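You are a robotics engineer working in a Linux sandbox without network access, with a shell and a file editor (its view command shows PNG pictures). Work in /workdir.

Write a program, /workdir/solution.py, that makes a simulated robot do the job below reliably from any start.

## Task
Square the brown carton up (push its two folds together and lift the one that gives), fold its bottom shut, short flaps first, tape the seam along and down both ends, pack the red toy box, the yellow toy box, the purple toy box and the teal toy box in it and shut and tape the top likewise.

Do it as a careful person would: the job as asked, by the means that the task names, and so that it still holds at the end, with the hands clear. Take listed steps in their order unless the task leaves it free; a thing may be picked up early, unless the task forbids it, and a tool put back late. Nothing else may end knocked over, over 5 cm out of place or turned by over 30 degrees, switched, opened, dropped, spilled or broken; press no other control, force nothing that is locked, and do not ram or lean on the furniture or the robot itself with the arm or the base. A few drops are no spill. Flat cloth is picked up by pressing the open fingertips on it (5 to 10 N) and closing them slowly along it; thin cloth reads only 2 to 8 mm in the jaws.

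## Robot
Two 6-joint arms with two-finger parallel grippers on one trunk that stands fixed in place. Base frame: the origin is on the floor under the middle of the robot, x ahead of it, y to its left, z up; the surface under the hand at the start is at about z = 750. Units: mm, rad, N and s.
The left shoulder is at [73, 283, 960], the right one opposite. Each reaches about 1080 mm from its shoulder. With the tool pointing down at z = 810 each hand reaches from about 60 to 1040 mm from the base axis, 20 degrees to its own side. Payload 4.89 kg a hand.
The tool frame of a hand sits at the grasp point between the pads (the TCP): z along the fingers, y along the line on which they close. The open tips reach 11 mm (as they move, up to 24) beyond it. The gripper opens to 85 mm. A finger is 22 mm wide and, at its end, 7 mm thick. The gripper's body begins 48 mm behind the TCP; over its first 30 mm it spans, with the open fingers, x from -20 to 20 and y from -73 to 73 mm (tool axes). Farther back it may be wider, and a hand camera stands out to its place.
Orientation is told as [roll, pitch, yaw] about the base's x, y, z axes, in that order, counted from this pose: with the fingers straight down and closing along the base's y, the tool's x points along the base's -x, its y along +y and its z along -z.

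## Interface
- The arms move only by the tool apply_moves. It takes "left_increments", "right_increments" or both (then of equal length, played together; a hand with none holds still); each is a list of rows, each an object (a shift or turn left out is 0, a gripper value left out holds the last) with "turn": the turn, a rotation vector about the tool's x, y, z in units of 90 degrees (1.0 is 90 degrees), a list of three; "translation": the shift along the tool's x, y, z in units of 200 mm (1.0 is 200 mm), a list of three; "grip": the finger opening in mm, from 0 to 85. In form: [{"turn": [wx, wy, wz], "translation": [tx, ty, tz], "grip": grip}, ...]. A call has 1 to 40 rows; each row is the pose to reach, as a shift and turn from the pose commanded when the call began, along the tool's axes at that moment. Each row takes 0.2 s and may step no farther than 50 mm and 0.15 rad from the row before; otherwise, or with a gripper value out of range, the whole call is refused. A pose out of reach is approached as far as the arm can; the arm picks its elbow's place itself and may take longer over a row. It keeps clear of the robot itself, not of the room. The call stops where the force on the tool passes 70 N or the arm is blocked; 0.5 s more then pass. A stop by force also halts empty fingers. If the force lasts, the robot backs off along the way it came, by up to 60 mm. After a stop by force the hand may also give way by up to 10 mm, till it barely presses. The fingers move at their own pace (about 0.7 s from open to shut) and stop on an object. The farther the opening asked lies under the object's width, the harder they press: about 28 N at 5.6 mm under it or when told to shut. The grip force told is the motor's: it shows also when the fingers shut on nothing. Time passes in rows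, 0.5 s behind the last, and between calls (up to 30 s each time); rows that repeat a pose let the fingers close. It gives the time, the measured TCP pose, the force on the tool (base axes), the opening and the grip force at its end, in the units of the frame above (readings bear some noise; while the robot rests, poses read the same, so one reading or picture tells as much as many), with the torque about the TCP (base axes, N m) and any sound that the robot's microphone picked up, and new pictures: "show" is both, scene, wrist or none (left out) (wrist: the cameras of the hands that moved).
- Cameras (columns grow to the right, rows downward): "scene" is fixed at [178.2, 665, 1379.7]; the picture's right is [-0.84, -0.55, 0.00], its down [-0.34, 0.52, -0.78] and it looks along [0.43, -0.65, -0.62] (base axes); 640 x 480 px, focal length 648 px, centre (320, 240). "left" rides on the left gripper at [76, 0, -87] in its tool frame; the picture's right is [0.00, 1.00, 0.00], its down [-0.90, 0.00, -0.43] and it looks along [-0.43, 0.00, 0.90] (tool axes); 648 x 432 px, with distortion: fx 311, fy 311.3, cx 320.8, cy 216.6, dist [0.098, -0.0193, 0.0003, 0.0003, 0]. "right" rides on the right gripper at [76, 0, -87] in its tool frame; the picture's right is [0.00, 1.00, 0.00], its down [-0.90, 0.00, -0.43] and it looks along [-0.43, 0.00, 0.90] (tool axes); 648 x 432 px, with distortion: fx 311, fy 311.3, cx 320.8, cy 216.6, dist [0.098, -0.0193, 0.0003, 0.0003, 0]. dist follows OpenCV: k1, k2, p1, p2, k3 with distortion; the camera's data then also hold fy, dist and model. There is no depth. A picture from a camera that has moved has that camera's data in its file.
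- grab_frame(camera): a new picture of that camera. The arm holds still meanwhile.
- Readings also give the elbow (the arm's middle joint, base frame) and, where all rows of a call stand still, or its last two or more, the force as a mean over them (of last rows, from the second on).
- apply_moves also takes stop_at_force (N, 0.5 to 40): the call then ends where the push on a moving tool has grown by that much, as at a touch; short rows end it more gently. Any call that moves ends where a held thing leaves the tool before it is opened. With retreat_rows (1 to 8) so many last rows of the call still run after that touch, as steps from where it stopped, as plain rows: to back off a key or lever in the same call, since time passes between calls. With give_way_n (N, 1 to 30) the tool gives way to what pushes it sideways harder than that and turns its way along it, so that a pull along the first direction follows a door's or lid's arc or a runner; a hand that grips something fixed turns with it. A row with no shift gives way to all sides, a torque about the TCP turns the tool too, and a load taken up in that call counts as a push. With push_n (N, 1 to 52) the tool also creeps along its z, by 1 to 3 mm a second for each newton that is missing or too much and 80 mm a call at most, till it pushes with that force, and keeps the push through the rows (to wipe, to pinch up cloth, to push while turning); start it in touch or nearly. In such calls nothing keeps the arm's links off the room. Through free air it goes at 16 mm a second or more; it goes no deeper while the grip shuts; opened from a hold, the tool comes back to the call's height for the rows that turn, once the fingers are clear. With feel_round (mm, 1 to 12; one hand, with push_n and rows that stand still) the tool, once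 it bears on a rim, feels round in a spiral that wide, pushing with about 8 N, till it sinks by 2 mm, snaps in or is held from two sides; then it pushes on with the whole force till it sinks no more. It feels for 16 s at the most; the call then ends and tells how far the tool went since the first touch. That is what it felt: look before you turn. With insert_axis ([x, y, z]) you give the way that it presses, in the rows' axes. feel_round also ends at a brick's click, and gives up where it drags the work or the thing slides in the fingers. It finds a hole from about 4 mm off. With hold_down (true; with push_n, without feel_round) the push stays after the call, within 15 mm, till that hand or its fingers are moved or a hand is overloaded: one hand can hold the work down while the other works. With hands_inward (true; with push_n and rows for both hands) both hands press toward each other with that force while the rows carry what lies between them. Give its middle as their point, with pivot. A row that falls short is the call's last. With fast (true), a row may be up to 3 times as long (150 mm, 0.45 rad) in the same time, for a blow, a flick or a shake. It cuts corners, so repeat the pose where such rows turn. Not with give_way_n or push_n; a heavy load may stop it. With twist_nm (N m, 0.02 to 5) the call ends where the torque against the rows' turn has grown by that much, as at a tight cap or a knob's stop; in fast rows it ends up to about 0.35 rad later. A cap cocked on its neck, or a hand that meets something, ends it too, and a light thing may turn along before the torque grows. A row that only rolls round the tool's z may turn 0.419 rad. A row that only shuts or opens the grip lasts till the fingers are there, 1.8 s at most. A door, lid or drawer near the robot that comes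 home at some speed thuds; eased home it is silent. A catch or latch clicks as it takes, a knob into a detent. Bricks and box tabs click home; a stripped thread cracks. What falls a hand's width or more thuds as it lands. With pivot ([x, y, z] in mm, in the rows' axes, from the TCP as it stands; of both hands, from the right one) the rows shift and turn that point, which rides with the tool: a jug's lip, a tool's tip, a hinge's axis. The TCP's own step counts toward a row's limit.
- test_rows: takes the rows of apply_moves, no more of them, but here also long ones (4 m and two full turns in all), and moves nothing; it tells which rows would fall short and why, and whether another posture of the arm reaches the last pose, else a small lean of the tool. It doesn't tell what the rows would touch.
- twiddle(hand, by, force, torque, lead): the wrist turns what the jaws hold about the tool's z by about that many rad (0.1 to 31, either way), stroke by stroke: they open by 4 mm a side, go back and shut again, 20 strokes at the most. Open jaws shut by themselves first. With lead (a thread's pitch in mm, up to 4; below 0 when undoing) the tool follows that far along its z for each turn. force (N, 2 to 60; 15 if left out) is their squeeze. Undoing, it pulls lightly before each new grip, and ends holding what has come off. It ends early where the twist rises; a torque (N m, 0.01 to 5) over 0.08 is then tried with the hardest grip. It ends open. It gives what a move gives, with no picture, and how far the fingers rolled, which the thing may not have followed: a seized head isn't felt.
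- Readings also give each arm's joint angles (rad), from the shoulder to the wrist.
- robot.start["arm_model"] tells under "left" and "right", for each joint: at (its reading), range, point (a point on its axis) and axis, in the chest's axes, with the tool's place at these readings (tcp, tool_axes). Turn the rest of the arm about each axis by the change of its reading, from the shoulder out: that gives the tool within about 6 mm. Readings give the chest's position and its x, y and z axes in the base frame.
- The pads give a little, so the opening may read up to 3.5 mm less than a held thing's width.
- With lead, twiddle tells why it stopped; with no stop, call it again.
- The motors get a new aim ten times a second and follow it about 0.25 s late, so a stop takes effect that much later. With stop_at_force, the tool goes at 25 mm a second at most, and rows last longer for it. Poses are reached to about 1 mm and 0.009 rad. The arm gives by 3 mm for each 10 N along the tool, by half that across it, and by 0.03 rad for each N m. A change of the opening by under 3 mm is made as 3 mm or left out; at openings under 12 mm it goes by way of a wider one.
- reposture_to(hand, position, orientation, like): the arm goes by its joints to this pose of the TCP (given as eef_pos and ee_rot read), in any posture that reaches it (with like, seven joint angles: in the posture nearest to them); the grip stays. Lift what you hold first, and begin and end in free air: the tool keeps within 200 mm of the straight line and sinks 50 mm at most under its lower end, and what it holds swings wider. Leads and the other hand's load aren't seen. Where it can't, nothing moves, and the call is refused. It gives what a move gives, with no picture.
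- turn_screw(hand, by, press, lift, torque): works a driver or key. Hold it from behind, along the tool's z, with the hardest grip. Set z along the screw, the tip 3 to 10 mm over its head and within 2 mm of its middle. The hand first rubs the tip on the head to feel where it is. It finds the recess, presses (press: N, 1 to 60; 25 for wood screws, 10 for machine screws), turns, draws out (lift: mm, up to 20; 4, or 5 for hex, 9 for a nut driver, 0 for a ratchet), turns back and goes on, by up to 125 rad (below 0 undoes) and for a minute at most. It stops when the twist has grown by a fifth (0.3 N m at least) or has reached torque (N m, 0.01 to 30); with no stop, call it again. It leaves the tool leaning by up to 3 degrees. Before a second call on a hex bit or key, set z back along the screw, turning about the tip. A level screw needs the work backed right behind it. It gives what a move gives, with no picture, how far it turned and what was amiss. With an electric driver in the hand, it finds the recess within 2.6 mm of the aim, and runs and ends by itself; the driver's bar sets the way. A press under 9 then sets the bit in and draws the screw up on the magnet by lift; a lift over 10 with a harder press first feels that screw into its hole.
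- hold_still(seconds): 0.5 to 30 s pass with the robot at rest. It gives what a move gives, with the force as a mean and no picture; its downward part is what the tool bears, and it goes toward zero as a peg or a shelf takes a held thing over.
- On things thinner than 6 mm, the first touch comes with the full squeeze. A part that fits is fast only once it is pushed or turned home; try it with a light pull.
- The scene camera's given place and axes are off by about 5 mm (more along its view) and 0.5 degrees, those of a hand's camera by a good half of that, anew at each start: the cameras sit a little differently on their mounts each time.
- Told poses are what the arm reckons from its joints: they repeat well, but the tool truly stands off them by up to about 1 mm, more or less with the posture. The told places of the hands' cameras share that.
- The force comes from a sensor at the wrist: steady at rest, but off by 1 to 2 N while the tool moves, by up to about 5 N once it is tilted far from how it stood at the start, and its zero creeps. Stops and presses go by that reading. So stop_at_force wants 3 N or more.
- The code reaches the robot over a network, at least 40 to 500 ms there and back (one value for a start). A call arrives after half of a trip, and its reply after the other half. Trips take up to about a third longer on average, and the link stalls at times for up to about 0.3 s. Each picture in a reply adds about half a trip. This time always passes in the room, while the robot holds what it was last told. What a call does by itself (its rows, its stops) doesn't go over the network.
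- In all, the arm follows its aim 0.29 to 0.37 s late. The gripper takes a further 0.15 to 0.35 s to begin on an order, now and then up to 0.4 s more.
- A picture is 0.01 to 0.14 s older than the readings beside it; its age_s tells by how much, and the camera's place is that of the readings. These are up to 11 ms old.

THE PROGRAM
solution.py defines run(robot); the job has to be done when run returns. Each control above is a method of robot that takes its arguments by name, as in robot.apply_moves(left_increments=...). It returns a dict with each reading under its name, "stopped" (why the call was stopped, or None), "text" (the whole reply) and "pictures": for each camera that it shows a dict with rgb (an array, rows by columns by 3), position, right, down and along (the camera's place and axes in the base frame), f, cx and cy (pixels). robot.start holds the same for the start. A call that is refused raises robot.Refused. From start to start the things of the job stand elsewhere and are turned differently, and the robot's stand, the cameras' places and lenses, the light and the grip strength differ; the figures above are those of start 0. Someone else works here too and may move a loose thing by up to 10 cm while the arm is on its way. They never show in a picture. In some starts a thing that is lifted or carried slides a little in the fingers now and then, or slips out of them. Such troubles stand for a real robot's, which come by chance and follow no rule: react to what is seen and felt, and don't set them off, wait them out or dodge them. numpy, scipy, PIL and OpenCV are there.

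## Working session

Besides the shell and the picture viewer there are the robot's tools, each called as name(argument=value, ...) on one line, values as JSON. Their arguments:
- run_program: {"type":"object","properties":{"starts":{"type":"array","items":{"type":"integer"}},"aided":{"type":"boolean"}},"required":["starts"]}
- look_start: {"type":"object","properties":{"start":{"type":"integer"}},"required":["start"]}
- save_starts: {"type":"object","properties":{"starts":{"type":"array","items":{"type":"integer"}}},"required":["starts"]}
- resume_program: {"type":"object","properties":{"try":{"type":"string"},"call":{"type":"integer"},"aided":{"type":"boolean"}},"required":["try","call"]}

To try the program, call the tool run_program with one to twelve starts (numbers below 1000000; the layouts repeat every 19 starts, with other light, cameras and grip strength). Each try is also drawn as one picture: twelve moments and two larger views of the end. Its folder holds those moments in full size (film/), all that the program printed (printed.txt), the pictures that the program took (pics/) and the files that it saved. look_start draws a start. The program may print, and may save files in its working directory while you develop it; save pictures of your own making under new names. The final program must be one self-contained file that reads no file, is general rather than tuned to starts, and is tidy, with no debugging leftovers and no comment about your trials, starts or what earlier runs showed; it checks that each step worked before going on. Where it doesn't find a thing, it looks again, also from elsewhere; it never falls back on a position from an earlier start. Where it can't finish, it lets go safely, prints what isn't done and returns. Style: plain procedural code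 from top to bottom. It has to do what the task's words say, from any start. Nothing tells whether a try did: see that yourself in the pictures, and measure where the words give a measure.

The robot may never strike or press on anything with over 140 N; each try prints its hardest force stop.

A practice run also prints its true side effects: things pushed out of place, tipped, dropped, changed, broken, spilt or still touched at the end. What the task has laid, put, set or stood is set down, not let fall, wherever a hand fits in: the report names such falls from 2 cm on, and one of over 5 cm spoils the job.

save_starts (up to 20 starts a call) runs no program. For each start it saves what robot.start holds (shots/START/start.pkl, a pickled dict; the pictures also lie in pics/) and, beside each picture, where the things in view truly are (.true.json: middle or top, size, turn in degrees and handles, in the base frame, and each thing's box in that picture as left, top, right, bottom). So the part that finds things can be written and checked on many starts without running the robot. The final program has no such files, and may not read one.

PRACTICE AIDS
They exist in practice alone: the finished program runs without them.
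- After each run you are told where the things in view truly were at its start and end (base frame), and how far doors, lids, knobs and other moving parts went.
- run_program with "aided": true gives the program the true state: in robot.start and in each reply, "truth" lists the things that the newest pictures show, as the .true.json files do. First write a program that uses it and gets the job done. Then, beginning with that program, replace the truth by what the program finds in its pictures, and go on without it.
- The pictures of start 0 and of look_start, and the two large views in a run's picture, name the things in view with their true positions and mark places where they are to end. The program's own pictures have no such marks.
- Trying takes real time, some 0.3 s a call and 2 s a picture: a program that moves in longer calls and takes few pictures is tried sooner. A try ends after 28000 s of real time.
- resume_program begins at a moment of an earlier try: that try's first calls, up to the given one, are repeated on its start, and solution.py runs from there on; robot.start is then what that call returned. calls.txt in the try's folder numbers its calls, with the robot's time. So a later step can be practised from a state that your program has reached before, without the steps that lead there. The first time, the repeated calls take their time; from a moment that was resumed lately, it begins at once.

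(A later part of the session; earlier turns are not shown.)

```bash
cd /workdir/src; cat c_arm.py d_act.py
```

```text
# ---------------------------------------------------------------- room for the arms

def balls(start, end, radius, count):
    return np.c_[np.linspace(start, end, count), np.full(count, radius)]


def moved_balls(frame, spheres):
    return np.c_[carried(frame, spheres[:, :3]), spheres[:, 3]]


def gap(a, b):
    return (cdist(a[:, :3], b[:, :3]) - a[:, 3:] - b[:, 3]).min()


def gap_to_block(spheres, frame, half):
    beyond = np.abs((spheres[:, :3] - frame[:3, 3]) @ frame[:3, :3]) - half
    return (np.linalg.norm(np.maximum(beyond, 0), axis=1) + np.minimum(beyond.max(1), 0) - spheres[:, 3]).min()


HAND_BALLS = np.array([(0, side * y, z, r) for y, z, r in ((20, 0, 16), (40, -25, 20), (52, -65, 22), (20, -62, 24)) for side in (-1, 1)]
                      + [(0, 0, -112, 40), (0, 0, -145, 41), (-42, 0, -100, 25), (82, 0, -101, 27), (54, 0, -117, 22)], float)
GUN_BALLS = np.vstack([balls((139, -50, -16), (139, -50, 16), 14, 3), balls((-140, -17, 0), (-40, -17, 0), 20, 5),
                       [np.r_[vec(31, 10, 0) + 26 * heading(a), 33] for a in range(0, 360, 60)], [(100, -25, 0, 26)]])


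def shoulder(hand):
    return vec(60, 420 if hand == "left" else -420, 960)


def arm_plane(hand, tool):
    """An arm's wrist, its way toward the other arm, its link before the wrist and its span from the shoulder to that link."""
    side, wrist = -1 if hand == "left" else 1, carried(tool, -242 * Z)
    offset = wrist - shoulder(hand)
    swing = bearing(offset) - side * np.degrees(np.arcsin(min(1, 134 / np.linalg.norm(offset[:2]))))
    ahead, inward = heading(swing), heading(swing + 90 * side)
    link = unit(np.cross(inward, tool[:3, 2])) * -side
    return wrist, inward, link, ahead * ((offset - 100 * link) @ ahead) + Z * (offset - 100 * link)[2]


def twist(hand, tool):
    """The angle of the arm's last joint."""
    return bearing(-arm_plane(hand, tool)[2] @ tool[:3, :3])


def twisted(hand, tool, angle):
    return tool @ pose(axes=rot(Z, twist(hand, tool) - angle))


def arm_at(hand, tool, load=None):
    """The arm as a heap of balls, and the room (in mm, or the like) that it has to its limits and to the robot."""
    base = shoulder(hand)
    wrist, inward, link, reach = arm_plane(hand, tool)
    knuckle, span = wrist - 100 * link, np.linalg.norm(reach)
    bend = np.degrees(np.arccos(np.clip((span ** 2 - 425 ** 2 - 392 ** 2) / (2 * 425 * 392), -1, 1)))
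    lift = np.degrees(np.arctan2(392 * sin(bend), 425 + 392 * cos(bend))) * np.sign(base[1])
    elbow = base + 425 * rot(inward, lift) @ unit(reach)
    upper = np.vstack([balls(base + 138 * inward, elbow + 138 * inward, 56, 9), balls(base - 140 * Z, base, 65, 3)])
    upper[0, 3] = 100
    fore = np.vstack([balls(elbow + 120 * inward, elbow, 58, 3), balls(elbow, knuckle - 127 * inward, 43, 9),
                      balls(knuckle - 142 * inward, knuckle, 52, 4)])
    end = np.vstack([balls(knuckle, wrist, 48, 3), balls(wrist, wrist + 105 * tool[:3, 2], 42, 3), moved_balls(tool, HAND_BALLS)]
                    + ([] if load is None else [load]))
    free = np.vstack([fore, end])
    mast = min((np.hypot(free[:, 0] + 20, free[:, 1]) - free[:, 3] - 75).min(), gap_to_block(free, pose(TABLE * Z), (170, 600, 68)))
    sideways = np.degrees(np.arcsin(min(1, abs(tool[:3, 2] @ inward))))
    limits = [(158 - bend) * 6, 815 - span, np.linalg.norm((wrist - base)[:2]) - 150,
              (80 - sideways) * 5, (170 - abs(bearing(-link @ tool[:3, :3]))) * 4]
    barred = [sum(apart(tool, failed)) - 50 for failed in state["barred"][hand]]
    state["why"] = dict(zip("own mast elbow far axis side roll barred".split(), [gap(end, upper), mast, *limits, min(barred + [99])]))  #D
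    return np.vstack([upper, free]), min(gap(end, upper), mast, *limits, *barred)


def room_at(left, right, things, gun=None):
    """The least room that the arms have in these poses; things: (frame, half size) of what stands about."""
    a, room_a = arm_at("left", left)
    why = {"L" + k: v for k, v in state["why"].items()}  #D
    b, room_b = arm_at("right", right, None if gun is None else moved_balls(gun, GUN_BALLS))
    why.update({"R" + k: v for k, v in state["why"].items()}, arms=gap(a, b))  #D
    both = np.vstack([a[12:], b[12:]])
    why.update({"thing%d" % i: gap_to_block(both, *t) + 10 for i, t in enumerate(things)}); state["why"] = min(why, key=why.get)  #D
    return min([room_a, room_b, gap(a, b)] + [gap_to_block(both, *thing) + 10 for thing in things])


# ---------------------------------------------------------------- squaring up

SLIDE = 140.0


def top_fold(angle):
    """Where the right fold is, seen from the left one, when the short walls stand at this angle."""
    return vec(220 + 150 * cos(angle), 0, 2 + 150 * sin(angle))


def backstop(shift, angle=0):
    tilt = max(0, angle - 68)
    axes = leaning(-X, tilt, -X)
    return pose(vec(shift - 1, 0, 2 + 22 * sin(tilt)) - axes @ vec(-11, 0, 24), axes)


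def fold_pusher(angle, squeeze=0, lift=0):
    fold = top_fold(angle)
    slope = np.degrees(np.arctan2(fold[2], fold[0])) + lift
    point = vec(-1, 0, 3) + (np.linalg.norm(fold) + 2 - squeeze) * vec(cos(slope), 0, sin(slope))
    axes = leaning(-X, slope, X)
    return pose(point - axes @ vec(-11, 0, 19), axes)


def corner_fork(angle, shift, rise=0):
    """The half open fingers set astride the upper right corner."""
    axes = leaning(X, min(25, (180 - angle) * 0.3), -Y)
    back = 45 * cos(25) + 45 * sin(25) * np.tan(np.radians(np.clip(90 - angle, 0, 25)))
    point = top_fold(angle) + vec(shift - back, 0, 1 + rise)
    return pose(point - axes @ vec(0, -np.sign(axes[0, 1]) * 22.5, tip_reach(45)), axes)


def on_flat(height):
    """Both hands with their shut fingertips over the flat carton's walls."""
    return [touching(vec(side * 110, 0, height), Z, leaning(-Y, 15, -Y)) for side in (-1, 1)]


def drag_flat(start, end):
    """Slides the flat carton over the table under the fingertips."""
    travel(*[start @ p for p in on_flat(50)], grips=(0, 0), tag="over flat"); audit()  #D
    pair = [shifted(p, -feel(hand, start @ p, -Z, 10, 22) * Z) for hand, p in zip(HANDS, on_flat(17))]
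    move(*[[between(start, end, part) @ p for part in np.linspace(0, 1, 8)] for p in pair], step=10, turn=3, rest=2, tag="drag")
    move_both(end, [on_flat(60)], step=15, tag="up")


def pop_open(fold):
    """Pushes the two folds together, lifts the right one and creases the tube; fold: the left fold's frame."""
    left, right = shifted(backstop(0), -7 * X), shifted(fold_pusher(0), 7 * X)
    travel(fold @ shifted(left, 50 * Z), fold @ shifted(right, 50 * Z), grips=(0, 0), tag="over folds"); audit()  #D
    move_both(fold, [(left, right)], step=8, gently=True, tag="down")
    move_both(fold, [(backstop(0), fold_pusher(0, 6))], step=4, tag="in")
    lifts = [fold_pusher(2, 8, 4), fold_pusher(2, 20, 8.5), fold_pusher(2, 22, 10), fold_pusher(45)]
    move(right=[fold @ p for p in lifts], step=4, tag="pop")
    angles = (52, 60, 68, 75, 82, 90, 80, 68, 55, 42, 28)
    move_both(fold, [(backstop(0, a), fold_pusher(a)) for a in angles], step=14, tag="crease")
    move_both(fold, [(shifted(backstop(0), shift * vec(-1, 0, 1)), shifted(fold_pusher(28), shift))
                     for shift in (8 * X, vec(8, 0, 70))], tag="off")


def bend_square(fold, start):
    """Bends the tube over to the left from this angle, so far that it springs back to square."""
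    stop = shifted(backstop(0, start), -7 * X)
    travel(fold @ shifted(stop, 70 * Z), fold @ corner_fork(start, 14, 70), grips=(0, 45), tag="fork over"); audit()  #D
    move_both(fold, [(stop, corner_fork(start, 14)), (backstop(0, start), corner_fork(start, 0))], step=10, gently=True, tag="fork")
    pairs = []
    for angle in np.linspace(start, 104, 11)[1:]:
        shift = min(SLIDE, 160 * (cos(start) - cos(angle)))
        pairs.append((backstop(shift, angle), corner_fork(angle, shift, np.interp(angle, (75, 90), (1, -1)))))
    move_both(fold, pairs, step=8, tag="to 104")
    away = shifted(pairs[-1][0], vec(-40, 0, 45))
    move(left=[fold @ away, fold @ shifted(away, vec(-130, 0, 160))], step=25, tag="left away")
    move(right=[fold @ corner_fork(a, shift, -1) for a in (110, 116, 122, 127, 131, 133)], step=8, rest=2, tag="over")
    back = [corner_fork(a, shift, 4 + (133 - a) / 4) for a in (133, 122, 111, 100, 90)]
    move(right=[fold @ p for p in back + [corner_fork(90, shift + 30, 90)]], step=10, tag="back")


# ---------------------------------------------------------------- turning the carton

def clamp(roll, half):
    """Both hands with a fingertip on the middle of each end wall, rolled about the seam's direction."""
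    turn = pose(axes=rot(X, -roll))
    return [turn @ touching(side * half * X, side * X, leaning(side * X, 47, -Y)) for side in (-1, 1)]


def beside(roll):
    return [shifted(p, 50 * Z) for p in clamp(roll, 148)]


def turn_carton(start, end, first_roll, last_roll):
    """Carries the carton between the fingertips; a quarter roll brings its near side to the top."""
    travel(*[start @ p for p in beside(first_roll)], grips=(0, 0), tag="beside"); audit()  #D
    move_both(start, [clamp(first_roll, 135), clamp(first_roll, 119)], step=12, gently=True, tag="near")
    move_both(start, [clamp(first_roll, 109)], step=4, rest=2, tag="squeeze")
    ways = [[], []]
    for part in np.linspace(0, 1, 10):
        frame = between(start, end, part)
        angle = part * (last_roll - first_roll)
        if last_roll != first_roll:
            frame[2, 3] = TABLE + (start[2, 3] - TABLE) * cos(angle) + (end[2, 3] - TABLE) * sin(angle)
        for way, p in zip(ways, clamp(first_roll + angle, 109)):
            way.append(shifted(frame, 10 * Z) @ p)
    move(*ways, step=15, turn=5, tag="turn")
    move_both(shifted(end, -1 * Z), [clamp(last_roll, 109)], step=4, rest=2, tag="set down")
    move_both(end, [clamp(last_roll, 118)], step=5, tag="loose")
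    move_both(end, [clamp(last_roll, 135), beside(last_roll)], step=25, tag="free")


# ---------------------------------------------------------------- folding the flaps

def flap_axes(out, angle):
    """The way from hinge to edge and the outer normal of the flap on the side `out`, folded by angle."""
    return Z * cos(angle) - out * sin(angle), out * cos(angle) + Z * sin(angle)


def on_short_flap(out, angle, clear=0):
    along, normal = flap_axes(out, angle)
    return touching(hinge(out) + 15 * Y + 44 * along + (1.5 + clear) * normal, normal, leaning(out, 25, -Y))


def on_both_short_flaps(out, angle, clear=0):
    """An open hand: one finger folds the flap on the side `out`, the other comes down on the opposite one."""
    along, normal = flap_axes(out, angle)
    return touching(hinge(out) - 36 * Y + 65.5 * along + (1.5 + clear) * normal, normal, leaning(X, 0, -Y), 85, -out[0])


def on_long_flap(out, side, angle, above=0):
    """Shut fingers that come from the end `out`, on the edge of the far flap (side 1) or the near one (-1).

    Bearing down there, they keep the light carton from sliding.
    """
    along, normal = flap_axes(side * Y, angle)
    point = hinge(side * Y) + 45 * out + 75 * along + 1.5 * normal + above * Z
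    return touching(point, flap_axes(side * Y, 65)[1], rot(X, -25 * side) @ leaning(out, 22, -Y))


def near_end(box):
    """The end whose hand has the longer way to the far flap, and so takes the near one."""
    return X if box[0, 0] > 0 else -X


def fold_long_flap(box, out, side, first_angle, last_angle):
    """Finds a flap's edge by touch and folds the flap in."""
    above = 9 - feel(hand_at(out), box @ on_long_flap(out, side, first_angle, 9), -Z, 6, 19)
    way = [on_long_flap(out, side, a, np.interp(a, (20, 60), (above, 0))) for a in np.linspace(first_angle, last_angle, 14)]
    move_at(box, out, way, step=7, rest=2, gently=True, tag="fold")


def let_go_of_flap(box, out, side):
    way = [on_long_flap(out, side, a) for a in (70, 55, 40)] + [on_long_flap(out, side, 30, 70)]
    move_at(box, out, way, step=12, tag="let go")


def fold_flaps(box):
    """Folds both short flaps in, then both long ones, which keep the short ones down."""
    travel(*[box @ shifted(on_short_flap(out, 0, 16), 60 * Z) for out in (-X, X)], grips=(0, 0), tag="over short"); audit()  #D
    steps = [(0, 16)] + [(angle, 0) for angle in np.linspace(0, 90, 10)]
    move_both(box, [[on_short_flap(out, *step) for out in (-X, X)] for step in steps], step=10, rest=2, gently=True, tag="short")
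    out = near_end(box)
    move_at(box, out, [on_short_flap(out, a) for a in (70, 50, 35)] + [shifted(on_short_flap(out, 35), 70 * Z)], step=15, tag="up")
    move_at(box, out, [shifted(on_both_short_flaps(out, 45, 10), 45 * Z)], grip=85, step=20, rest=4, tag="open")
    way = [on_both_short_flaps(out, 45, 10)] + [on_both_short_flaps(out, a) for a in (45, 60, 70, 80, 92)]
    move_at(box, out, way, step=10, rest=2, gently=True, tag="both")
    move_at(box, -out, [shifted(on_short_flap(-out, 90), 115 * Z - 50 * out), on_long_flap(-out, 1, 0, 40)], step=20, tag="to far")
    fold_long_flap(box, -out, 1, 0, 60)
    move_at(box, out, [shifted(on_both_short_flaps(out, 90), 115 * Z + 20 * out)], step=15, tag="up")
    move_at(box, out, [on_long_flap(out, -1, 0, 40)], grip=0, step=15, tag="to near")
    move_at(box, -out, [on_long_flap(-out, 1, a) for a in (70, 80, 87)], step=7, rest=2, gently=True, tag="far")
    let_go_of_flap(box, -out, 1)
    fold_long_flap(box, out, -1, 0, 87)
    let_go_of_flap(box, out, -1)


def fold_last_flap(box, side, angle):
    """Folds one long flap in while the other keeps the short ones down."""
    out = -side * near_end(box)
    travel(**{hand_at(out): box @ on_long_flap(out, side, angle, 40), hand_at(-out): resting(hand_at(-out))}, grips=(0, 0), tag="to flap")
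    fold_long_flap(box, out, side, angle, 87)
    let_go_of_flap(box, out, side)


# ---------------------------------------------------------------- taping

ROLLER, NOSE, HANDLE = vec(139, -50, 0), vec(151, 0, -26), vec(-50, -17, -14)
PINCH = vec(-8, 0, 21)
LID = 53.0


def gun_grasp(tilt, spot=HANDLE):
    """The tool in the gun's frame, leaning back. The gun's weight turns it in the jaws to a tilt of 42."""
    axes = leaning(-X, tilt, -X)
    return pose(spot - axes @ PINCH, axes)


def hand_room(name, tool):
    """The room for a hand at a thing on the table, among the other things."""
    poses = {hand: tool if hand == hand_for(name) else resting(hand) for hand in HANDS}
    return room_at(**poses, things=obstacles(without=name)[1:])


def gun_tilt(place):
    """How far the hand can lean back over the gun, which may lie close to the shoulder."""
    return max(range(35, -15, -7), key=lambda tilt: min(0, hand_room("gun", place @ gun_grasp(tilt))))


def lifting_way(place, spot=HANDLE):
    """The hand's way up from the gun's place: the nose stays on the table while the gun turns in the jaws."""
    tilt = gun_tilt(place)
    way = [place @ pose(NOSE, rot(Y, angle)) @ pose(-NOSE) @ gun_grasp(tilt + angle, spot) for angle in np.linspace(0, 42 - tilt, 6)]
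    return way + [shifted(way[-1], 45 * Z)]


def gun_at(along, height, angle):
    """The gun with its roller at this place of the seam; angle: of the handle over the way it goes."""
    forward = -vec(cos(angle), 0, sin(angle))
    axes = np.column_stack([forward, np.cross(Y, forward), Y])
    return pose(vec(along, 0, LID + height) - axes @ ROLLER, axes)


def on_lid(along, across, height, side):
    """The open left hand on the long flaps, its wrist leaning toward this bearing."""
    return touching(vec(along, across, LID + height), Z, leaning(heading(side), 32, heading(side)), 85)


def best_hold(box, ahead):
    """The left hand's place on the lid, ahead of the gun or behind it, that leaves most room: (room, pose)."""
    if ahead:
        holds = [on_lid(68, 0, 0, side) for side in (210, 330)]
        checks = [((-160, 65, 88), vec(0, -200, 70)), ((-150, -62, 88), 65 * Z), ((-150, -62, 88), 0 * Z), ((-105, 22, 88), 15 * Z)]
    else:
        holds = [on_lid(along, -20, 0, side) for along, side in ((0, 210), (-40, 250), (-40, 290))]
        checks = [((0, 12, 65), vec(0, -150, 30)), ((100, 12, 42), 25 * Z), ((136, -12, 22), 0 * Z),
                  ((120, -64, 22), 0 * Z), ((120, -64, 50), 0 * Z), ((150, -64, 55), 0 * Z)]
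    things = obstacles(without="gun")
    rooms = [min(room_at(box @ shifted(hold, shift), gun_pose(box, *place), things, box @ gun_at(*place))
                 for place, shift in checks) for hold in holds]
    return max(rooms), holds[np.argmax(rooms)]


def holds_gun():
    return state["held"] is not None and state["held"]["name"] == "gun"


def gun_hold():
    return state["held"]["grasp"] if holds_gun() else gun_grasp(42)


def gun_pose(box, *place):
    return box @ gun_at(*place) @ gun_hold()


def gun_held_at(tool):
    return tool @ np.linalg.inv(gun_hold()) if holds_gun() else None


def grip_handle(tool, grasp):
    travel(right=shifted(tool, 90 * Z), grips=(None, 55), tag="over gun")
    check_in_place("gun")
    move(right=tool, step=15, gently=True, tag="down")
    move(grips=(None, 0), rest=5, tag="shut")
    take_hold("gun", 21, grasp)


def take_gun():
    """Takes the gun by its handle and lifts it; tells the hand's tilt. The jaws turn the gun a little where the wrist cannot."""
    seen = find_lying("gun")
    places = [seen @ pose(HANDLE, rot(Z, angle)) @ pose(-HANDLE) for angle in (0, 10, -10, 20, -20)]
    place = max(places, key=lambda option: min(0, hand_room("gun", lifting_way(option)[0])))
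    way = lifting_way(place)
    grip_handle(way[0], gun_grasp(42))
    state["held"]["from"] = state.setdefault("gun's place", seen)
    move(right=way[1:], step=8, tag="lift"); true_grasp()  #D
    return gun_tilt(place)


def turn_in_jaws(tilt):
    """Leans the right hand back from this tilt while the left keeps the gun level; its weight alone may not turn it."""
    gun = placed(480, 30, 1210, 90)
    finger = gun @ touching(vec(48, 10, 29), Z, leaning(X, 25, Y))
    travel(shifted(finger, 50 * Z), gun @ gun_grasp(tilt), height=1210, grips=(0, None), step=30, turn=6, tag="to level")
    move(left=finger, step=10, gently=True, tag="on gun")
    move(right=[gun @ gun_grasp(angle) for angle in np.linspace(tilt, 42, 6)], turn=4, rest=2, gently=True, tag="lean"); true_grasp()  #D
    move(left=shifted(finger, vec(0, 80, 50)), step=20, tag="off gun")


def put_back():
    """Sets what is held down where it was taken from."""
    held = state["held"]
    hand, place = held["hand"], held["from"]
    way = held.get("way") or (lifting_way(place, carried(held["grasp"], PINCH)) if holds_gun() else [place @ held["grasp"]])
    near = shifted(way[0], 18 * Z)
    way = [p for p in way[::-1] if p[2, 3] > near[2, 3]] or [shifted(near, 40 * Z)]
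    travel(**{HANDS[hand == "left"]: resting(HANDS[hand == "left"])}, tag="other away")
    travel(**{hand: way[0]}, height=1130, step=25, turn=6, tag="over place"); true_grasp()  #D
    move_hand(hand, way, step=8, gently=True, tag="lower")
    feel(hand, near, -Z, 7, 36)
    state["held"], state["places"][held["name"]] = None, place
    move_hand(hand, None, grip=held["width"] + 25, rest=4, tag="open")
    move_hand(hand, shifted(state[hand], 120 * Z), step=20, tag="up")


def roll(box, places, inward, push, depth):
    """Rolls the tape on through these places, keeping up the push; tells how deep the gun is led for that."""
    inward = box[:3, :3] @ inward
    for place in places:
        move(right=shifted(gun_pose(box, *place), depth * inward), step=8, turn=4, rest=2, tag=None)
        felt = (state["free force"] - force("right")) @ inward
        log("     ", np.round(place).tolist(), "d %.1f F" % depth, (force("right") - state["free force"]) @ box[:3, :3], "w%.1f" % opening("right"))  #D
        if felt < 1:
            raise Trouble("the roller lost touch with the carton")
        depth += np.clip((push - felt) * (0.5 if inward[2] < -0.5 else 1.0), -4, 4)
    return depth


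def tape_seam(box):
    """Lays one strip: up the first end, along the seam and down the other end, and cuts it."""
    ahead, behind = best_hold(box, True)[1], best_hold(box, False)[1]
    travel(box @ shifted(ahead, vec(0, -200, 70)), tag="left waits")
    move(right=[gun_pose(box, -160, 65, 88), gun_pose(box, -150, -62, 88)], step=25, turn=6, tag="beside"); true_grasp(); audit()  #D
    move(left=box @ shifted(ahead, 65 * Z), step=25, tag="left over")
    move(left=box @ shifted(ahead, -11 * Z), step=8, rest=2, gently=True, tag="straddle")
    state["heard"] = ""
    depth = feel("right", gun_pose(box, -137, -64, 88), box[:3, 0], 4.5, 36) - 14
    first = roll(box, [(-123, height, 88) for height in (-52, -38, -24, -10)], X, 5.3, depth) - 123
    if "rip" not in state["heard"]:
        raise Trouble("the tape did not catch")
    move(right=[gun_pose(box, first, 4, 88), gun_pose(box, first - 5, 26, 88)], step=8, tag="corner")
    slid = feel("right", gun_pose(box, -100, 26, 88), -Z, 10, 28) - 12
    state["held"]["grasp"] = shifted(gun_hold(), slid * X)
    away = vec(0, -150, 30)
    move(left=[box @ shifted(*p) for p in ((ahead, 18 * Z), (ahead, away), (behind, away))], step=15, tag="left off")
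    depth = roll(box, [(along, 14, 65 - 0.23 * along) for along in range(-80, 1, 20)], -Z, 8.5, 0)
    depth = roll(box, [(along, 14, 65 - 0.23 * along) for along in range(20, 101, 20)], -Z, 7, depth)
    move(left=box @ shifted(behind, 25 * Z), step=20, tag="left on")
    move(left=box @ shifted(behind, -11 * Z), step=8, rest=2, gently=True, tag="straddle")
    move(right=[gun_pose(box, 112, 14 - depth, 42), gun_pose(box, 136, 16 - depth, 22)], step=6, turn=4, tag="corner")
    depth = feel("right", gun_pose(box, 136, -12, 22), -box[:3, 0], 5.5, 32) - 13
    depth = roll(box, [(123, height, 22) for height in (-24, -35, -46, -56)], -X, 5.5, depth)
    state["heard"] = ""
    for angle in (28, 34, 39, 43, 46, 49, 52, 55):
        depth = roll(box, [(123, -56, angle)], -X, 4.5, depth)
        if "snap" in state["heard"]:
            break
    move(right=[gun_pose(box, 150, -56, angle), gun_pose(box, 170, 60, angle)], step=15, tag="off"); true_grasp()  #D
    move(left=[box @ shifted(behind, 25 * Z), box @ shifted(behind, vec(0, -150, 70))], step=15, tag="clear")


# ---------------------------------------------------------------- packing

def toy_grasp(side):
    """The tool in a toy box's frame: off its middle, so that the camera finds room in the carton."""
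    return pose(vec(0, side * 20, 10), leaning(X, 0, side * Y))


def in_carton(along, height, end):
    """The tool in the carton, with the toy box toward one end and this high over the floor."""
    return pose(vec(end * along, 0, height - 17), leaning(X, 0, -end * X))


def best_grasp(colour, box):
    """The side from which the left hand has most room to take a toy box, as (room, side)."""
    things = obstacles(without=colour, box=box)[1:]
    return max((room_at(state["places"][colour] @ toy_grasp(side), resting("right"), things), side) for side in (-1, 1))


def take_toy(colour, box):
    """Takes a toy box, which is narrower if it lies on its side, and lifts it."""
    toy = find_lying(colour)
    side = best_grasp(colour, box)[1]
    grasp = toy @ toy_grasp(side)
    travel(shifted(grasp, 70 * Z), grips=(72, None), tag="over toy")
    check_in_place(colour)
    move(grasp, step=12, gently=True, tag="down")
    move(grips=(45, None), rest=5, tag="shut")
    if opening("left") < 48:
        move(grips=(32, None), rest=5, tag="shut")
    take_hold(colour, 51 if opening("left") > 45 else 39, toy_grasp(side))
    move(shifted(grasp, 30 * Z), step=10, tag="lift")


def stow_toy(box, count):
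    """Brings a toy box in from the side, keeping to its half of the carton, and sets it on what lies there."""
    end = (-1, 1)[count % 2]
    floor = 52 if set(TOYS) & set(state["fallen"]) else 40 * (count // 2)
    over = box @ in_carton(28, 195, end)
    sides = sorted((shifted(over, side * 135 * box[:3, 1]) for side in (-1, 1)), key=lambda side: apart(state["left"], side)[0])
    travel(max(sides, key=lambda side: min(20, room_with({"left": side}, obstacles()))), height=985, tag="to carton")
    move(over, step=25, tag="over carton"); audit()  #D
    move([box @ in_carton(28, 140, end), box @ in_carton(33, 110, end), box @ in_carton(33, floor + 12, end)], step=8, gently=True, tag="in")
    feel("left", state["left"], -Z, 6, floor + 22)
    width, state["held"] = state["held"]["width"], None
    move(grips=(width + 11, None), rest=4, tag="open")
    move([box @ in_carton(33, 195, end)], step=15, tag="out")


# ---------------------------------------------------------------- righting what has fallen

def tip_over(name):
    """Takes a thing that stands on its edge by its top, and lays it over onto a broad side."""
    hand, place = hand_for(name), at_height(state["places"][name], TABLE) @ pose(31 * X * (name == "gun"))
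    ways = []
    for side, camera in itertools.product((1, -1), (-X, X)):
        tool = pose(82 * Z, leaning(X, 0, camera))
        arc = [pose((0, 23 * side, 5), rot(X, -side * angle)) @ pose(-23 * side * Y) @ tool for angle in range(0, 56, 11)]
        ways.append([place @ p for p in [shifted(tool, 80 * Z), tool] + arc + [arc[-1] @ pose(-70 * Z)]])
    things = obstacles(without=name, box=state["box"])
    way = max(ways, key=lambda option: min([15] + [room_with({hand: p}, things) for p in option]))
    travel(**{hand: way[0]}, grips=(85, 85), tag="to tip")
    move_hand(hand, way[1], step=12, gently=True, tag="down")
    move_hand(hand, None, grip=32, rest=5, tag="shut")
    move_hand(hand, way[2:-1], step=10, gently=True, tag="tip")
    move_hand(hand, None, grip=75, rest=4, tag="open")
    move_hand(hand, [way[-1], shifted(way[-1], 80 * Z)], step=12, tag="off")


def handle_end(point, tilt, camera):
    """The tool whose pads pinch the gun's handle at a point near its end, where the gun can swing between the jaws."""
    axes = leaning(-X, tilt, camera)
    return pose(point - 10 * axes[:, 2], axes)


def laying_way(place, camera):
    """The hand's way, from the last pose to the first, that swings the hanging gun over and drags it down onto its back."""
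    points = [vec(190 - 310 * cos(angle), -17, 285 * sin(angle)) for angle in np.linspace(0, 90, 10)]
    return [place @ handle_end(point, 35, camera) for point in points] + [place @ handle_end(points[-1], -35, camera)]


def turn_gun_over():
    """Lifts the gun by the end of its handle and lays it down the other way up, near its place."""
    def room(tools):
        return least((room_at(resting("left"), tool, things) for tool in tools), -30)

    things, options = obstacles(without="gun", box=state["box"])[1:], []
    places = [state["gun's place"] @ placed(0, y, 0, yaw) for y in (0, 60, -60) for yaw in (0, 180, 30, -30, 150, 210, 60, -60, 120, 240)]
    for camera in (-X, X):
        tools = [state["places"]["gun"] @ handle_end(vec(-120, 17, -8), tilt, camera) for tilt in (0, -20, 20, -35, 35)]
        tool = max(tools, key=lambda option: min(20, room([option, shifted(option, 320 * Z)])))
        for place in places:
            ground = min(gap_to_block(moved_balls(place, GUN_BALLS), *thing) for thing in things)
            options.append((min(20, ground, room([tool] + laying_way(place, -camera)[::2])), tool, place, camera))
    _, tool, place, camera = max(options, key=lambda option: option[0])
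    log("      flip %.0f" % _, place[:3, 3], bearing(place[:3, 0]), camera, tool[:3, 2])  #D
    grip_handle(tool, pose((-130, -17, 0), axes_from(X, Z * -camera[0])))
    state["held"].update({"from": place, "way": laying_way(place, -camera)})
    move(right=shifted(tool, 320 * Z), step=15, tag="hang")
    put_back()


def find_lying(name):
    """Finds a thing and, if it has fallen so that it cannot be used, sets it right."""
    for _ in range(4):
        place = locate(name)
        if place[2, 3] == ON_EDGE:
            tip_over(name)
        elif place[2, 3] == FACE_DOWN:
            turn_gun_over()
        else:
            return place
    raise Trouble("the %s could not be set right" % NAMES[name])
```

```bash
cd /workdir/src; cat e_plan.py f_look.py g_job.py
```

```text
# ---------------------------------------------------------------- choosing places

LYING, STANDING, UPRIGHT = TABLE + 78, TABLE + 126, TABLE + 53
BLOCKS = {"leaflet": [(pose(-96 * Y + 150 * LEAFLET_SLOPE, axes_from(LEAFLET_SLOPE, X)), vec(210, 4, 152))],
          "gun": [(pose(45 * X), vec(110, 62, 29)), (pose((-93, -17, 0)), vec(62, 12, 18))],
          **{toy: [(pose(), vec(26, 48, 20))] for toy in TOYS}}


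def at_height(frame, height):
    return shifted(frame, Z * (height - frame[2, 3]))


def facing(box):
    """The same carton with its x axis toward the robot's right."""
    return box @ pose(axes=rot(Z, 180 if box[1, 0] > 0 else 0))


def obstacles(without=None, box=None):
    """The table and the things on it, as (frame, half size); the carton only if its frame is given."""
    things = [(frame @ part, half) for name, frame in state["places"].items() if name != without for part, half in BLOCKS.get(name, [])]
    if box is not None:
        things.append((box, vec(113, 128, 78) if box[2, 3] == LYING else vec(113, 78, 128)))
    return [(pose((600, 0, TABLE - 50)), vec(330, 900, 50))] + things


def known_table():
    """The sides of the area between the things, where the table is sure to be."""
    corners = [carried(frame, block(-half, half)) for frame, half in obstacles()[1:]]
    return ConvexHull(np.vstack(corners + [carried(state["places"]["flat"], FLAT_SHAPE[0])])[:, :2]).equations


def ground_room(box, depth, length=113):
    """The room on the table round a carton of this half depth and half length."""
    corners = block((-length, -depth, 0), (length, depth, 0))[::2]
    rim = np.vstack([np.linspace(a, b, 10) for a, b in itertools.combinations(corners, 2)])
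    rim = np.c_[carried(at_height(box, TABLE + 15), rim), np.zeros(len(rim))]
    feet = carried(box, block((-113, -78, 0), (113, 78, 0)))[:, :2]
    overhang = (feet @ state["table"][:, :2].T + state["table"][:, 2]).max()
    return min([gap_to_block(rim, *thing) + 10 for thing in obstacles()[1:]] + [30 - 2 * overhang])


def squaring_room(flat):
    flat = facing(flat)
    fold, tube = flat @ pose(-185 * X), at_height(flat @ pose((SLIDE - 75) * X), LYING)
    yield ground_room(flat, 126, 185)
    yield ground_room(tube, 126)
    for left, right in ((backstop(0), fold_pusher(0)), (backstop(0, 90), fold_pusher(90)), (backstop(0, 30), corner_fork(30, 14, 70)),
                        (backstop(SLIDE, 104), corner_fork(90, SLIDE + 30, 90))):
        yield room_at(fold @ left, fold @ right, obstacles()[1:])
    yield best_roll(tube, tube, 0)[0]


def best_roll(start, end, quarter):
    """The hands' first roll that leaves most room for a turn of the carton, as (room, roll)."""
    def room(roll):
        pairs = [[box @ p for p in pair] for box, angle in ((start, roll), (end, roll + quarter)) for pair in (clamp(angle, 135), beside(angle))]
        return least((room_at(*pair, things) for pair in pairs), -20)

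    things = obstacles()
    rolls = (-35, -45, -25, -55) if quarter else (15, 0, 30, -15, 45, -30)
    return max(((room(roll), roll) for roll in rolls), key=lambda option: option[0])


def rolled(box):
    """The carton's frame after a quarter roll."""
    if box[2, 3] != LYING:
        return at_height(box, LYING)
    return at_height(box, UPRIGHT if STANDING in state["taped"] else STANDING)


def rolling_room(box):
    box = facing(box)
    yield ground_room(box, 130)
    yield best_roll(box, rolled(box), 90)[0]
    if box[2, 3] == STANDING:
        yield best_roll(rolled(box), rolled(rolled(box)), 90)[0]


def gun_room(box):
    """The room to take the gun up and to put it back in its place."""
    yield ground_room(box, 80)
    for gun in (state["places"]["gun"], state.get("gun's place")):
        if gun is not None:
            arm = arm_at("right", gun @ gun_grasp(gun_tilt(gun)), moved_balls(gun, GUN_BALLS))[0]
            yield gap_to_block(arm, *obstacles(box=box)[-1]) + 10


def closing_room(box):
    yield ground_room(box, 80)
    for ahead in (True, False):
        yield best_hold(box, ahead)[0]
    box = facing(box)
    out = near_end(box)
    for pair in ((on_short_flap(out, 0, 16), on_short_flap(-out, 0, 16)), (on_both_short_flaps(out, 90), on_long_flap(-out, 1, 0)),
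                 (on_long_flap(out, -1, 0, 40), on_long_flap(-out, 1, 87))):
        left, right = pair if out[0] < 0 else pair[::-1]
        yield room_at(box @ left, box @ right, obstacles())
    yield from gun_room(box)


def packing_room(box):
    yield ground_room(box, 80)
    for end, height in itertools.product((-1, 1), (0, 195)):
        yield room_at(box @ in_carton(33, height, end), resting("right"), obstacles()[1:])
    for colour in set(TOYS) & set(state["places"]):
        yield best_grasp(colour, box)[0] + 10


def least(rooms, floor):
    """The least of these rooms, 45 at the most; the rest are not worked out once one is under the floor."""
    result = 45
    for room in rooms:
        result = min(result, room)
        if result <= floor:
            break
    return result


def carrying_room(box, place):
    box, place = facing(box), facing(place)
    if box[2, 3] == TABLE:
        yield ground_room(between(box, place, 0.5), 126, 185) + 10
        yield min(room_at(*[frame @ p for p in on_flat(50)], obstacles()) for frame in (box, place))
    else:
        yield ground_room(between(box, place, 0.5), 130 if box[2, 3] == LYING else 80) + 20
        yield best_roll(box, place, 0)[0] + 10


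def best_place(rooms, yaws, enough=22):
    """Where the carton is to stand for the next step: where it is, unless another place leaves much more room."""
    box = state["box"]
    here = [box, box @ pose(axes=rot(Z, 180))]
    most, best = max(((least(rooms(place), -99), place) for place in here), key=lambda option: option[0])
    log("      here %.0f" % most)  #D
    if most >= enough:
        return best
    most += 5
    shifts = sorted(itertools.product(range(-180, 181, 20), repeat=2), key=lambda shift: np.hypot(*shift))
    for (dx, dy), yaw in itertools.product(shifts, yaws):
        place = placed(state["centre"][0] + dx, state["centre"][1] + dy, box[2, 3], yaw)
        room = least(itertools.chain(rooms(place), carrying_room(box, place)), most)
        if room > most:
            most, best = room + 1, place
    log("      best %.0f" % most, best[:3, 3], "%.0f" % bearing(best[:3, 0]))  #D
    return best


# ---------------------------------------------------------------- finding things

LOOKOUTS = (((480, 170), (480, -400)), ((720, 150), (800, -380)), ((400, 380), (480, -640)), ((420, 20), (620, -330)))
GOOD = {"flat": 0.8, "gun": 0.72, "leaflet": 0.7, **{toy: 0.85 for toy in TOYS}}


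def find_in(views, name):
    if name == "leaflet":
        return find_leaflet(views)
    if name == "flat":
        results = [find(view, "card", FLAT_SHAPE, TABLE, range(-165, -10, 15)) for view in views]
    else:
        results = [find_loose(view, name) for view in views]
    return max(results, key=lambda result: result[0])


def look_out(spots):
    """Views of the table from the fixed camera and from both hands over these spots."""
    travel(*[viewing(vec(*spot, TABLE), -X, 18, 520) for spot in spots], grips=(85, 85), tag="lookout")
    return [grab(camera) for camera in ("scene",) + HANDS]


def survey(names):
    """Looks over the table from one pair of places after another, till these things are seen well."""
    names = list(names)
    for spots in LOOKOUTS:
        views = look_out(spots)
        for name in names[:]:
            quality, frame = find_in(views, name)
            found(name, quality, frame)  #D
            if quality >= GOOD[name]:
                state["places"][name] = frame
                names.remove(name)
        if not names:
            return
    raise Trouble("the %s is nowhere to be seen" % NAMES[names[0]])


def glance():
    """Finds the loose things that are lost, and notes the new place of one that someone has moved."""
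    for name in sorted(state["loose"] - set(state["places"])):
        locate(name)
    views = look_out(LOOKOUTS[0])
    for name in state["loose"]:
        quality, frame = find_in(views, name)
        if quality >= GOOD[name] and 20 < apart(at_height(state["places"][name], frame[2, 3]), frame)[0] < 200:
            state["places"][name] = frame
            log("      GLANCE"); found(name, quality, frame)  #D


def look_down(hand, point, sides, tilt):
    """A view of a point from above, with the camera on the first of these sides that leaves room, slanted more if need be."""
    other, things = HANDS[hand == "left"], obstacles(box=state.get("box"))
    options = [{hand: viewing(point, heading(side), tilt + more, distance), other: resting(other)}
               for more in (0, 12, 24) for distance in (400, 340) for side in sides]
    travel(**max(options, key=lambda option: min(20, room_at(**option, things=things))), grips=(85, 85), tag="look down")
    return grab(hand)


def locate(name):
    """Looks at a thing from close by; searches for it if it is gone."""
    last = state["places"].pop(name, state["fallen"].get(name))
    for tilt, side in ((12, 180), (12, 180), (28, 140), (28, 220), (38, 180), (20, 90), (20, 270)):
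        if last is None:
            survey([name])
            last = state["places"].pop(name)
        view = look_down(hand_for(name), at_height(last, TABLE + 25)[:3, 3], (side, side - 40, side + 40), tilt)
        quality, frame = find_in([view], name)
        found(name, quality, frame)  #D
        if quality >= GOOD[name] and apart(last, frame)[0] < 30:
            state["places"][name] = frame
            return frame
        last = frame if quality >= GOOD[name] else None
    raise Trouble("the %s is not seen clearly" % NAMES[name])


def calibrate(hand, name):
    """Sees one thing from opposite sides; half the difference is how far the camera sits off its told place."""
    for tilt in (0, 15, 25):
        point = state["places"][name][:3, 3]
        views = [look_down(hand, point, [side], tilt) for side in (90, 270)]
        (first, a), (second, b) = [find_in([view], name) for view in views]
        found(name, first, a); found(name, second, b)  #D
        if min(first, second) >= 0.88 and apart(a, b)[0] < 22:
            state["mounts"][hand] = (b - a)[:3, 3] @ views[0]["camera"][:3, :3] / 2
            log("      mount", hand, state["mounts"][hand])  #D
            return
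        locate(name)
    raise Trouble("the %s camera could not be checked" % hand)


def check_in_place(name):
    """Looks once more at a thing from just over it."""
    hand, (colour, forms), expected = hand_for(name), looks(name), state["places"][name]
    move_hand(hand, state[hand], rest=3, tag=None)
    view = grab(hand)
    results = [refine([(view, patches(view, colour, glare)[0])], expected, forms[expected[2, 3]]) for glare in (False, True)]
    quality, frame = max(results, key=lambda result: result[0])
    found(name, quality, frame)  #D
    if quality < 0.45 or apart(frame, expected)[0] > 9 or apart(frame, expected)[1] > 6:
        raise Trouble("the %s has been moved" % NAMES[name])


def measure_grasp(box):
    """Shows the hanging gun to the left camera, as it turns and slides a little in the jaws."""
    def model(numbers):
        grasp = shifted(gun_grasp(numbers[0]), vec(numbers[1], 0, numbers[2]))
        return measured("right") @ np.linalg.inv(grasp), TAPE_SHAPE + GUN_SHAPE[1:]

    gun, things = box @ gun_at(0, 130, 88), obstacles()
    options = [viewing(carried(gun, vec(50, -20, 0)), rot(Z, swing) @ -facing(box)[:3, 0], tilt, 300)
               for swing in (0, 12, -12) for tilt in (78, 68, 58)]
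    travel(max(options, key=lambda option: min(25, room_at(option, gun @ gun_hold(), things, gun))), gun @ gun_hold(),
           height=box[2, 3] + 320, grips=(85, None), step=30, turn=6, tag="show")
    view = grab("left")
    quality, numbers = fit([(view, coloured(view, "red") | coloured(view, "tape"))], model, vec(42, 0, 0), (4, 4, 3))
    state["held"]["grasp"] = np.linalg.inv(model(numbers)[0]) @ measured("right")
    log("      grasp %.2f" % quality, numbers); true_grasp()  #D
    if quality < 0.4 or np.any(np.abs(numbers - vec(42, 0, 0)) > (10, 18, 12)):
        raise Trouble("the tape gun sits badly in the fingers")


def carton_sights():
    """The carton as both hands see it from its ends."""
    if state["views"] is None:
        box, things, poses = facing(state["box"]), obstacles(), {}
        for hand, out in zip(HANDS, (-X, X)):
            options = [{**{other: resting(other) for other in HANDS}, hand: box @ viewing(0 * Z, rot(Z, -out[0] * swing) @ out, tilt, 390)}
                       for tilt in (54, 46, 38) for swing in (15, 30, 0, 45)]
            poses[hand] = max(options, key=lambda option: min(25, room_at(**option, things=things)))[hand]
        travel(**poses, grips=(85, 85), tag="look at carton")
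        state["views"] = [grab(hand) for hand in HANDS]
    return [(view, coloured(view, "card")) for view in state["views"]]


def shows_tape(view, box, spot):
    """Tells whether the carton's middle line is more orange at a spot than the card beside it, or shines."""
    at = pixels(view, carried(box, spot + np.outer((-12, 12, -42, 42), Y))).astype(np.float32)[None]
    saturation, value = [cv2.remap(view[key], at, None, cv2.INTER_LINEAR)[0] for key in ("saturation", "value")]
    return saturation[:2].min() > saturation[2:].max() + 0.07 or value[:2].min() > 1.15 * value[2:].max()


def find_carton(forms):
    """Finds the carton in one of these forms, (height, shape), and tells which it has."""
    for _ in range(4):
        sights, last = carton_sights(), facing(state["box"])
        results = [refine(sights, at_height(last, height), shape) for height, shape in forms]
        if max(result[0] for result in results) < 0.8:
            views = state["views"] + [grab("scene")]
            yaws = bearing(last[:3, 0]) + np.arange(-75, 76, 15)
            for i, (height, shape) in enumerate(forms):
                guesses = [find(view, "card", shape, height, yaws)[1] for view in views]
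                tries = [refine(sights, guess, shape) for guess in guesses if guess is not None]
                results[i] = max(tries + [results[i]], key=lambda result: result[0])
        best = int(np.argmax([support(sights, frame, shape) for (_, frame), (_, shape) in zip(results, forms)]))
        quality, state["box"] = results[best][0], facing(results[best][1])
        log("      carton", best, " ".join("%.2f/%.0f" % (r[0], support(sights, r[1], f[1]) / 100) for r, f in zip(results, forms))); audit(False)  #D
        if quality >= 0.75 and apart(at_height(last, 0), at_height(state["box"], 0))[0] < 60:
            return best
        state["views"] = None
    raise Trouble("the carton is not seen as it should be")


# ---------------------------------------------------------------- the steps and their checks

def get_to_know_the_table():
    survey(NAMES)
    for hand, middle in zip(HANDS, ((450, 150), (480, -100))):
        calibrate(hand, min(TOYS, key=lambda toy: np.linalg.norm(state["places"][toy][:2, 3] - middle)))
    state["table"] = known_table()
    state["box"] = state["places"].pop("flat")
    state["centre"] = state["box"][:2, 3]


def knows_the_table():
    return "box" in state


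def tube_form(angle):
    return (TABLE, FLAT_SHAPE) if angle < 8 else (TABLE + 1 + 77 * sin(angle), tube_shape(angle))


def is_square():
    """Measures the angle at which the short walls stand."""
    def model(numbers):
        height, shape = tube_form(max(8, numbers[3]))
        return placed(*numbers[:2], height, numbers[2]), shape

    angles = (0, 30, 60, 90, 120)
    state["angle"] = angles[find_carton([tube_form(angle) for angle in angles])]
    if state["angle"]:
        box = state["box"]
        numbers = fit(carton_sights(), model, np.r_[box[:2, 3], bearing(box[:3, 0]), state["angle"]], (8, 8, 3, 10))[1]
        state["box"], state["angle"] = model(numbers)[0], numbers[3]
        log("      angle %.1f" % state["angle"]); audit(False)  #D
    if abs(state["angle"] - 90) > 15:
        return False
    state["box"] = at_height(state["box"], LYING)
    return True


def square_up():
    """Does the next of these: make room for the flat carton, pop it open, bend it square."""
    angle, box = state["angle"], facing(state["box"])
    fold = at_height(box, TABLE) @ pose(-(110 + 75 * cos(angle)) * X)
    if angle >= 8:
        bend_square(fold, angle)
        state["box"] = box @ pose((SLIDE - 75 * cos(angle)) * X)
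        return
    state["box"] = facing(best_place(squaring_room, (-90, -80, -70, -100, -60), -5))
    if sum(apart(box, state["box"])) > 1:
        drag_flat(box, state["box"])
    else:
        pop_open(fold)


def shape_at(height):
    """The squared carton's shape when its middle is at this height."""
    if height != LYING:
        return carton_shape(*state["lids"][height], height == STANDING)
    if STANDING in state["taped"]:
        return turned(carton_shape(0, 0, 0, False), rot(X, 90))
    return tube_shape(state["angle"])


def look_again(*other_heights):
    find_carton([(height, shape_at(height)) for height in (state["box"][2, 3],) + other_heights])


def make_room(rooms, yaws):
    """Carries the carton to a place with room for the next step, if need be; tells its frame for that step."""
    glance()
    look_again()
    place = best_place(rooms, yaws)
    start, end = state["box"], facing(place)
    if sum(apart(start, end)) > 1:
        roll = best_roll(start, end, 0)[1]
        turn_carton(start, end, roll, roll)
        state["box"] = end
        look_again()
        if apart(state["box"], end)[0] > 28 or apart(state["box"], end)[1] > 6:
            raise Trouble("the carton did not come along")
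    return state["box"] @ pose(axes=rot(Z, 0 if place[1, 0] < 0 else 180))


def stands(height):
    if state["box"][2, 3] != height:
        look_again(rolled(state["box"])[2, 3])
    return state["box"][2, 3] == height


def roll_over():
    box = facing(make_room(rolling_room, (-90, -80, -100, -70, -110, -55, -40)))
    roll = best_roll(box, rolled(box), 90)[1]
    turn_carton(box, rolled(box), roll, roll + 90)


def is_folded():
    """Measures the angles of the long flaps."""
    def model(numbers):
        return placed(*numbers[:2], height, numbers[2]), carton_shape(short, *np.clip(numbers[3:], 0, 90), height == STANDING)

    height = state["box"][2, 3]
    lids = [(0, 0, 0), (86, 43, 43), (86, 0, 43), (86, 43, 0), (90, 90, 90)]
    short, *angles = lids[find_carton([(height, carton_shape(*lid, height == STANDING)) for lid in lids])]
    box = state["box"]
    numbers = fit(carton_sights(), model, np.r_[box[:2, 3], bearing(box[:3, 0]), angles], (3, 3, 1, 8, 8))[1]
    state["box"], state["lids"][height] = model(numbers)[0], (short, *np.clip(numbers[3:], 0, 90))
    log("      lid", short, numbers[3:]); audit(False)  #D
    return min(numbers[3:]) > 24


def closing_place():
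    return make_room(closing_room, (-130, -120, -140, -110, 150, 135, 165))


def fold_shut():
    box = facing(closing_place())
    _, far, near = state["lids"][box[2, 3]]
    if max(far, near) <= 24:
        fold_flaps(box)
    else:
        fold_last_flap(box, 1 if far < near else -1, min(far, near))


def is_taped():
    height = state["box"][2, 3]
    if not is_folded():
        return False
    keep("tape", state["box"], state["lids"][height], state["views"])  #D
    box, views = state["box"], state["views"]
    seam = [any(shows_tape(view, box, vec(along, 0, LID)) for view in views) for along in range(-100, 101, 20)]
    ends = [shows_tape(view, box, 112 * out + (LID - down) * Z) for view, out in zip(views, (-X, X)) for down in (12, 24, 36)]
    log("      tape", "".join("01"[int(s)] for s in ends[2::-1] + seam + ends[3:]))  #D
    if min(state["lids"][height]) > 75 and all(seam + ends):
        state["taped"].add(height)
    return height in state["taped"]


def tape():
    if min(state["lids"][state["box"][2, 3]]) <= 24:
        return fold_shut()
    box = closing_place()
    tilt = take_gun()
    if tilt < 35:
        turn_in_jaws(tilt)
    measure_grasp(box)
    tape_seam(box)
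    travel(resting("left"))
    move(right=gun_pose(box, 0, 130, 55), step=25, turn=6, tag="over box")
    put_back()


def gun_is_back():
    if "gun's place" in state:
        place = locate("gun")
        distance, angle = apart(place, state["gun's place"])
        if distance < 30 and angle < 18 and place[2, 3] == state["gun's place"][2, 3]:
            del state["gun's place"]
    return "gun's place" not in state


def fetch_gun():
    make_room(gun_room, (-90, -110, -130, -70))
    take_gun()
    put_back()


def is_packed(colour):
    if colour in state["places"]:
        return False
    box = state["box"]
    view = look_down("left", box[:3, 3], (180, 140, 220), 0)
    inside = outline(view, box, [block((-108, -73, 50), (108, 73, 50))], (0, 0), view["seen"].shape[::-1]) > 127
    keep("pack", colour, box, view); log("      inside", (inside & patches(view, colour, False)[0]).sum())  #D
    if (inside & patches(view, colour, False)[0]).sum() > 1200:
        state["loose"].discard(colour)
    return colour not in state["loose"]


def pack(colour):
    box = facing(make_room(packing_room, (-90, -110, -130, -70)))
    take_toy(colour, box)
    stow_toy(box, TOYS.index(colour))


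def back_off():
    """Draws both hands back, sets down what they hold and takes them clear."""
    for hand in HANDS[::-1]:
        attempt(move_hand, hand, state[hand] @ pose(-45 * Z), step=15)
    if state["held"]:
        attempt(put_back)
    attempt(travel, resting("left"), resting("right"))


def attempt(action, *arguments, **options):
    try:
        action(*arguments, **options)
    except (Trouble, state["robot"].Refused) as trouble:
        print("Trouble:", trouble)
        log("TROUBLE in back off", trouble)  #D


def until(check, action):
    """Acts till the check holds; tells whether it does."""
    for tries_left in range(6, -1, -1):
        try:
            if check():
                return True
            if tries_left:
                action()
        except (Trouble, state["robot"].Refused) as trouble:
            print("Trouble:", trouble)
            log("TROUBLE", trouble); peek("scene", "left", "right")  #D
            back_off()
    return False


def run(robot):
    robot = Counted(robot)  #D
    state.clear()
    state.update(robot=robot, reply=robot.start, heard="", held=None, views=None, casts={}, mounts={}, places={},
                 loose={"gun", *TOYS}, fallen={},
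                 barred={hand: [] for hand in HANDS}, lids={STANDING: (0, 0, 0), UPRIGHT: (0, 0, 0)}, taped=set())
    state.update({hand: measured(hand) for hand in HANDS})
    restore()  #D
    steps = [("find the things on the table", knows_the_table, get_to_know_the_table),
             ("square the carton up", is_square, square_up),
             ("stand it bottom up", partial(stands, STANDING), roll_over),
             ("fold its bottom shut", is_folded, fold_shut),
             ("tape its bottom", is_taped, tape),
             ("put the tape gun back", gun_is_back, fetch_gun),
             ("turn the carton over", partial(stands, UPRIGHT), roll_over),
             *[("pack the " + NAMES[toy], partial(is_packed, toy), partial(pack, toy)) for toy in TOYS],
             ("fold its top shut", is_folded, fold_shut),
             ("tape its top", is_taped, tape),
             ("put the tape gun back", gun_is_back, fetch_gun)]
    steps = steps[state.get("step", 0):]; first = state.get("step", 0)  #D
    for number, (name, check, action) in enumerate(steps):
        if not until(check, action):
            print("Not done:", "; ".join(step[0] for step in steps[number:]))
            log("FAILED", name)  #D
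            break
        print("Done:", name)
        state["step"] = first + number + 1; mark(name)  #D
    attempt(travel, resting("left"), resting("right"))
```

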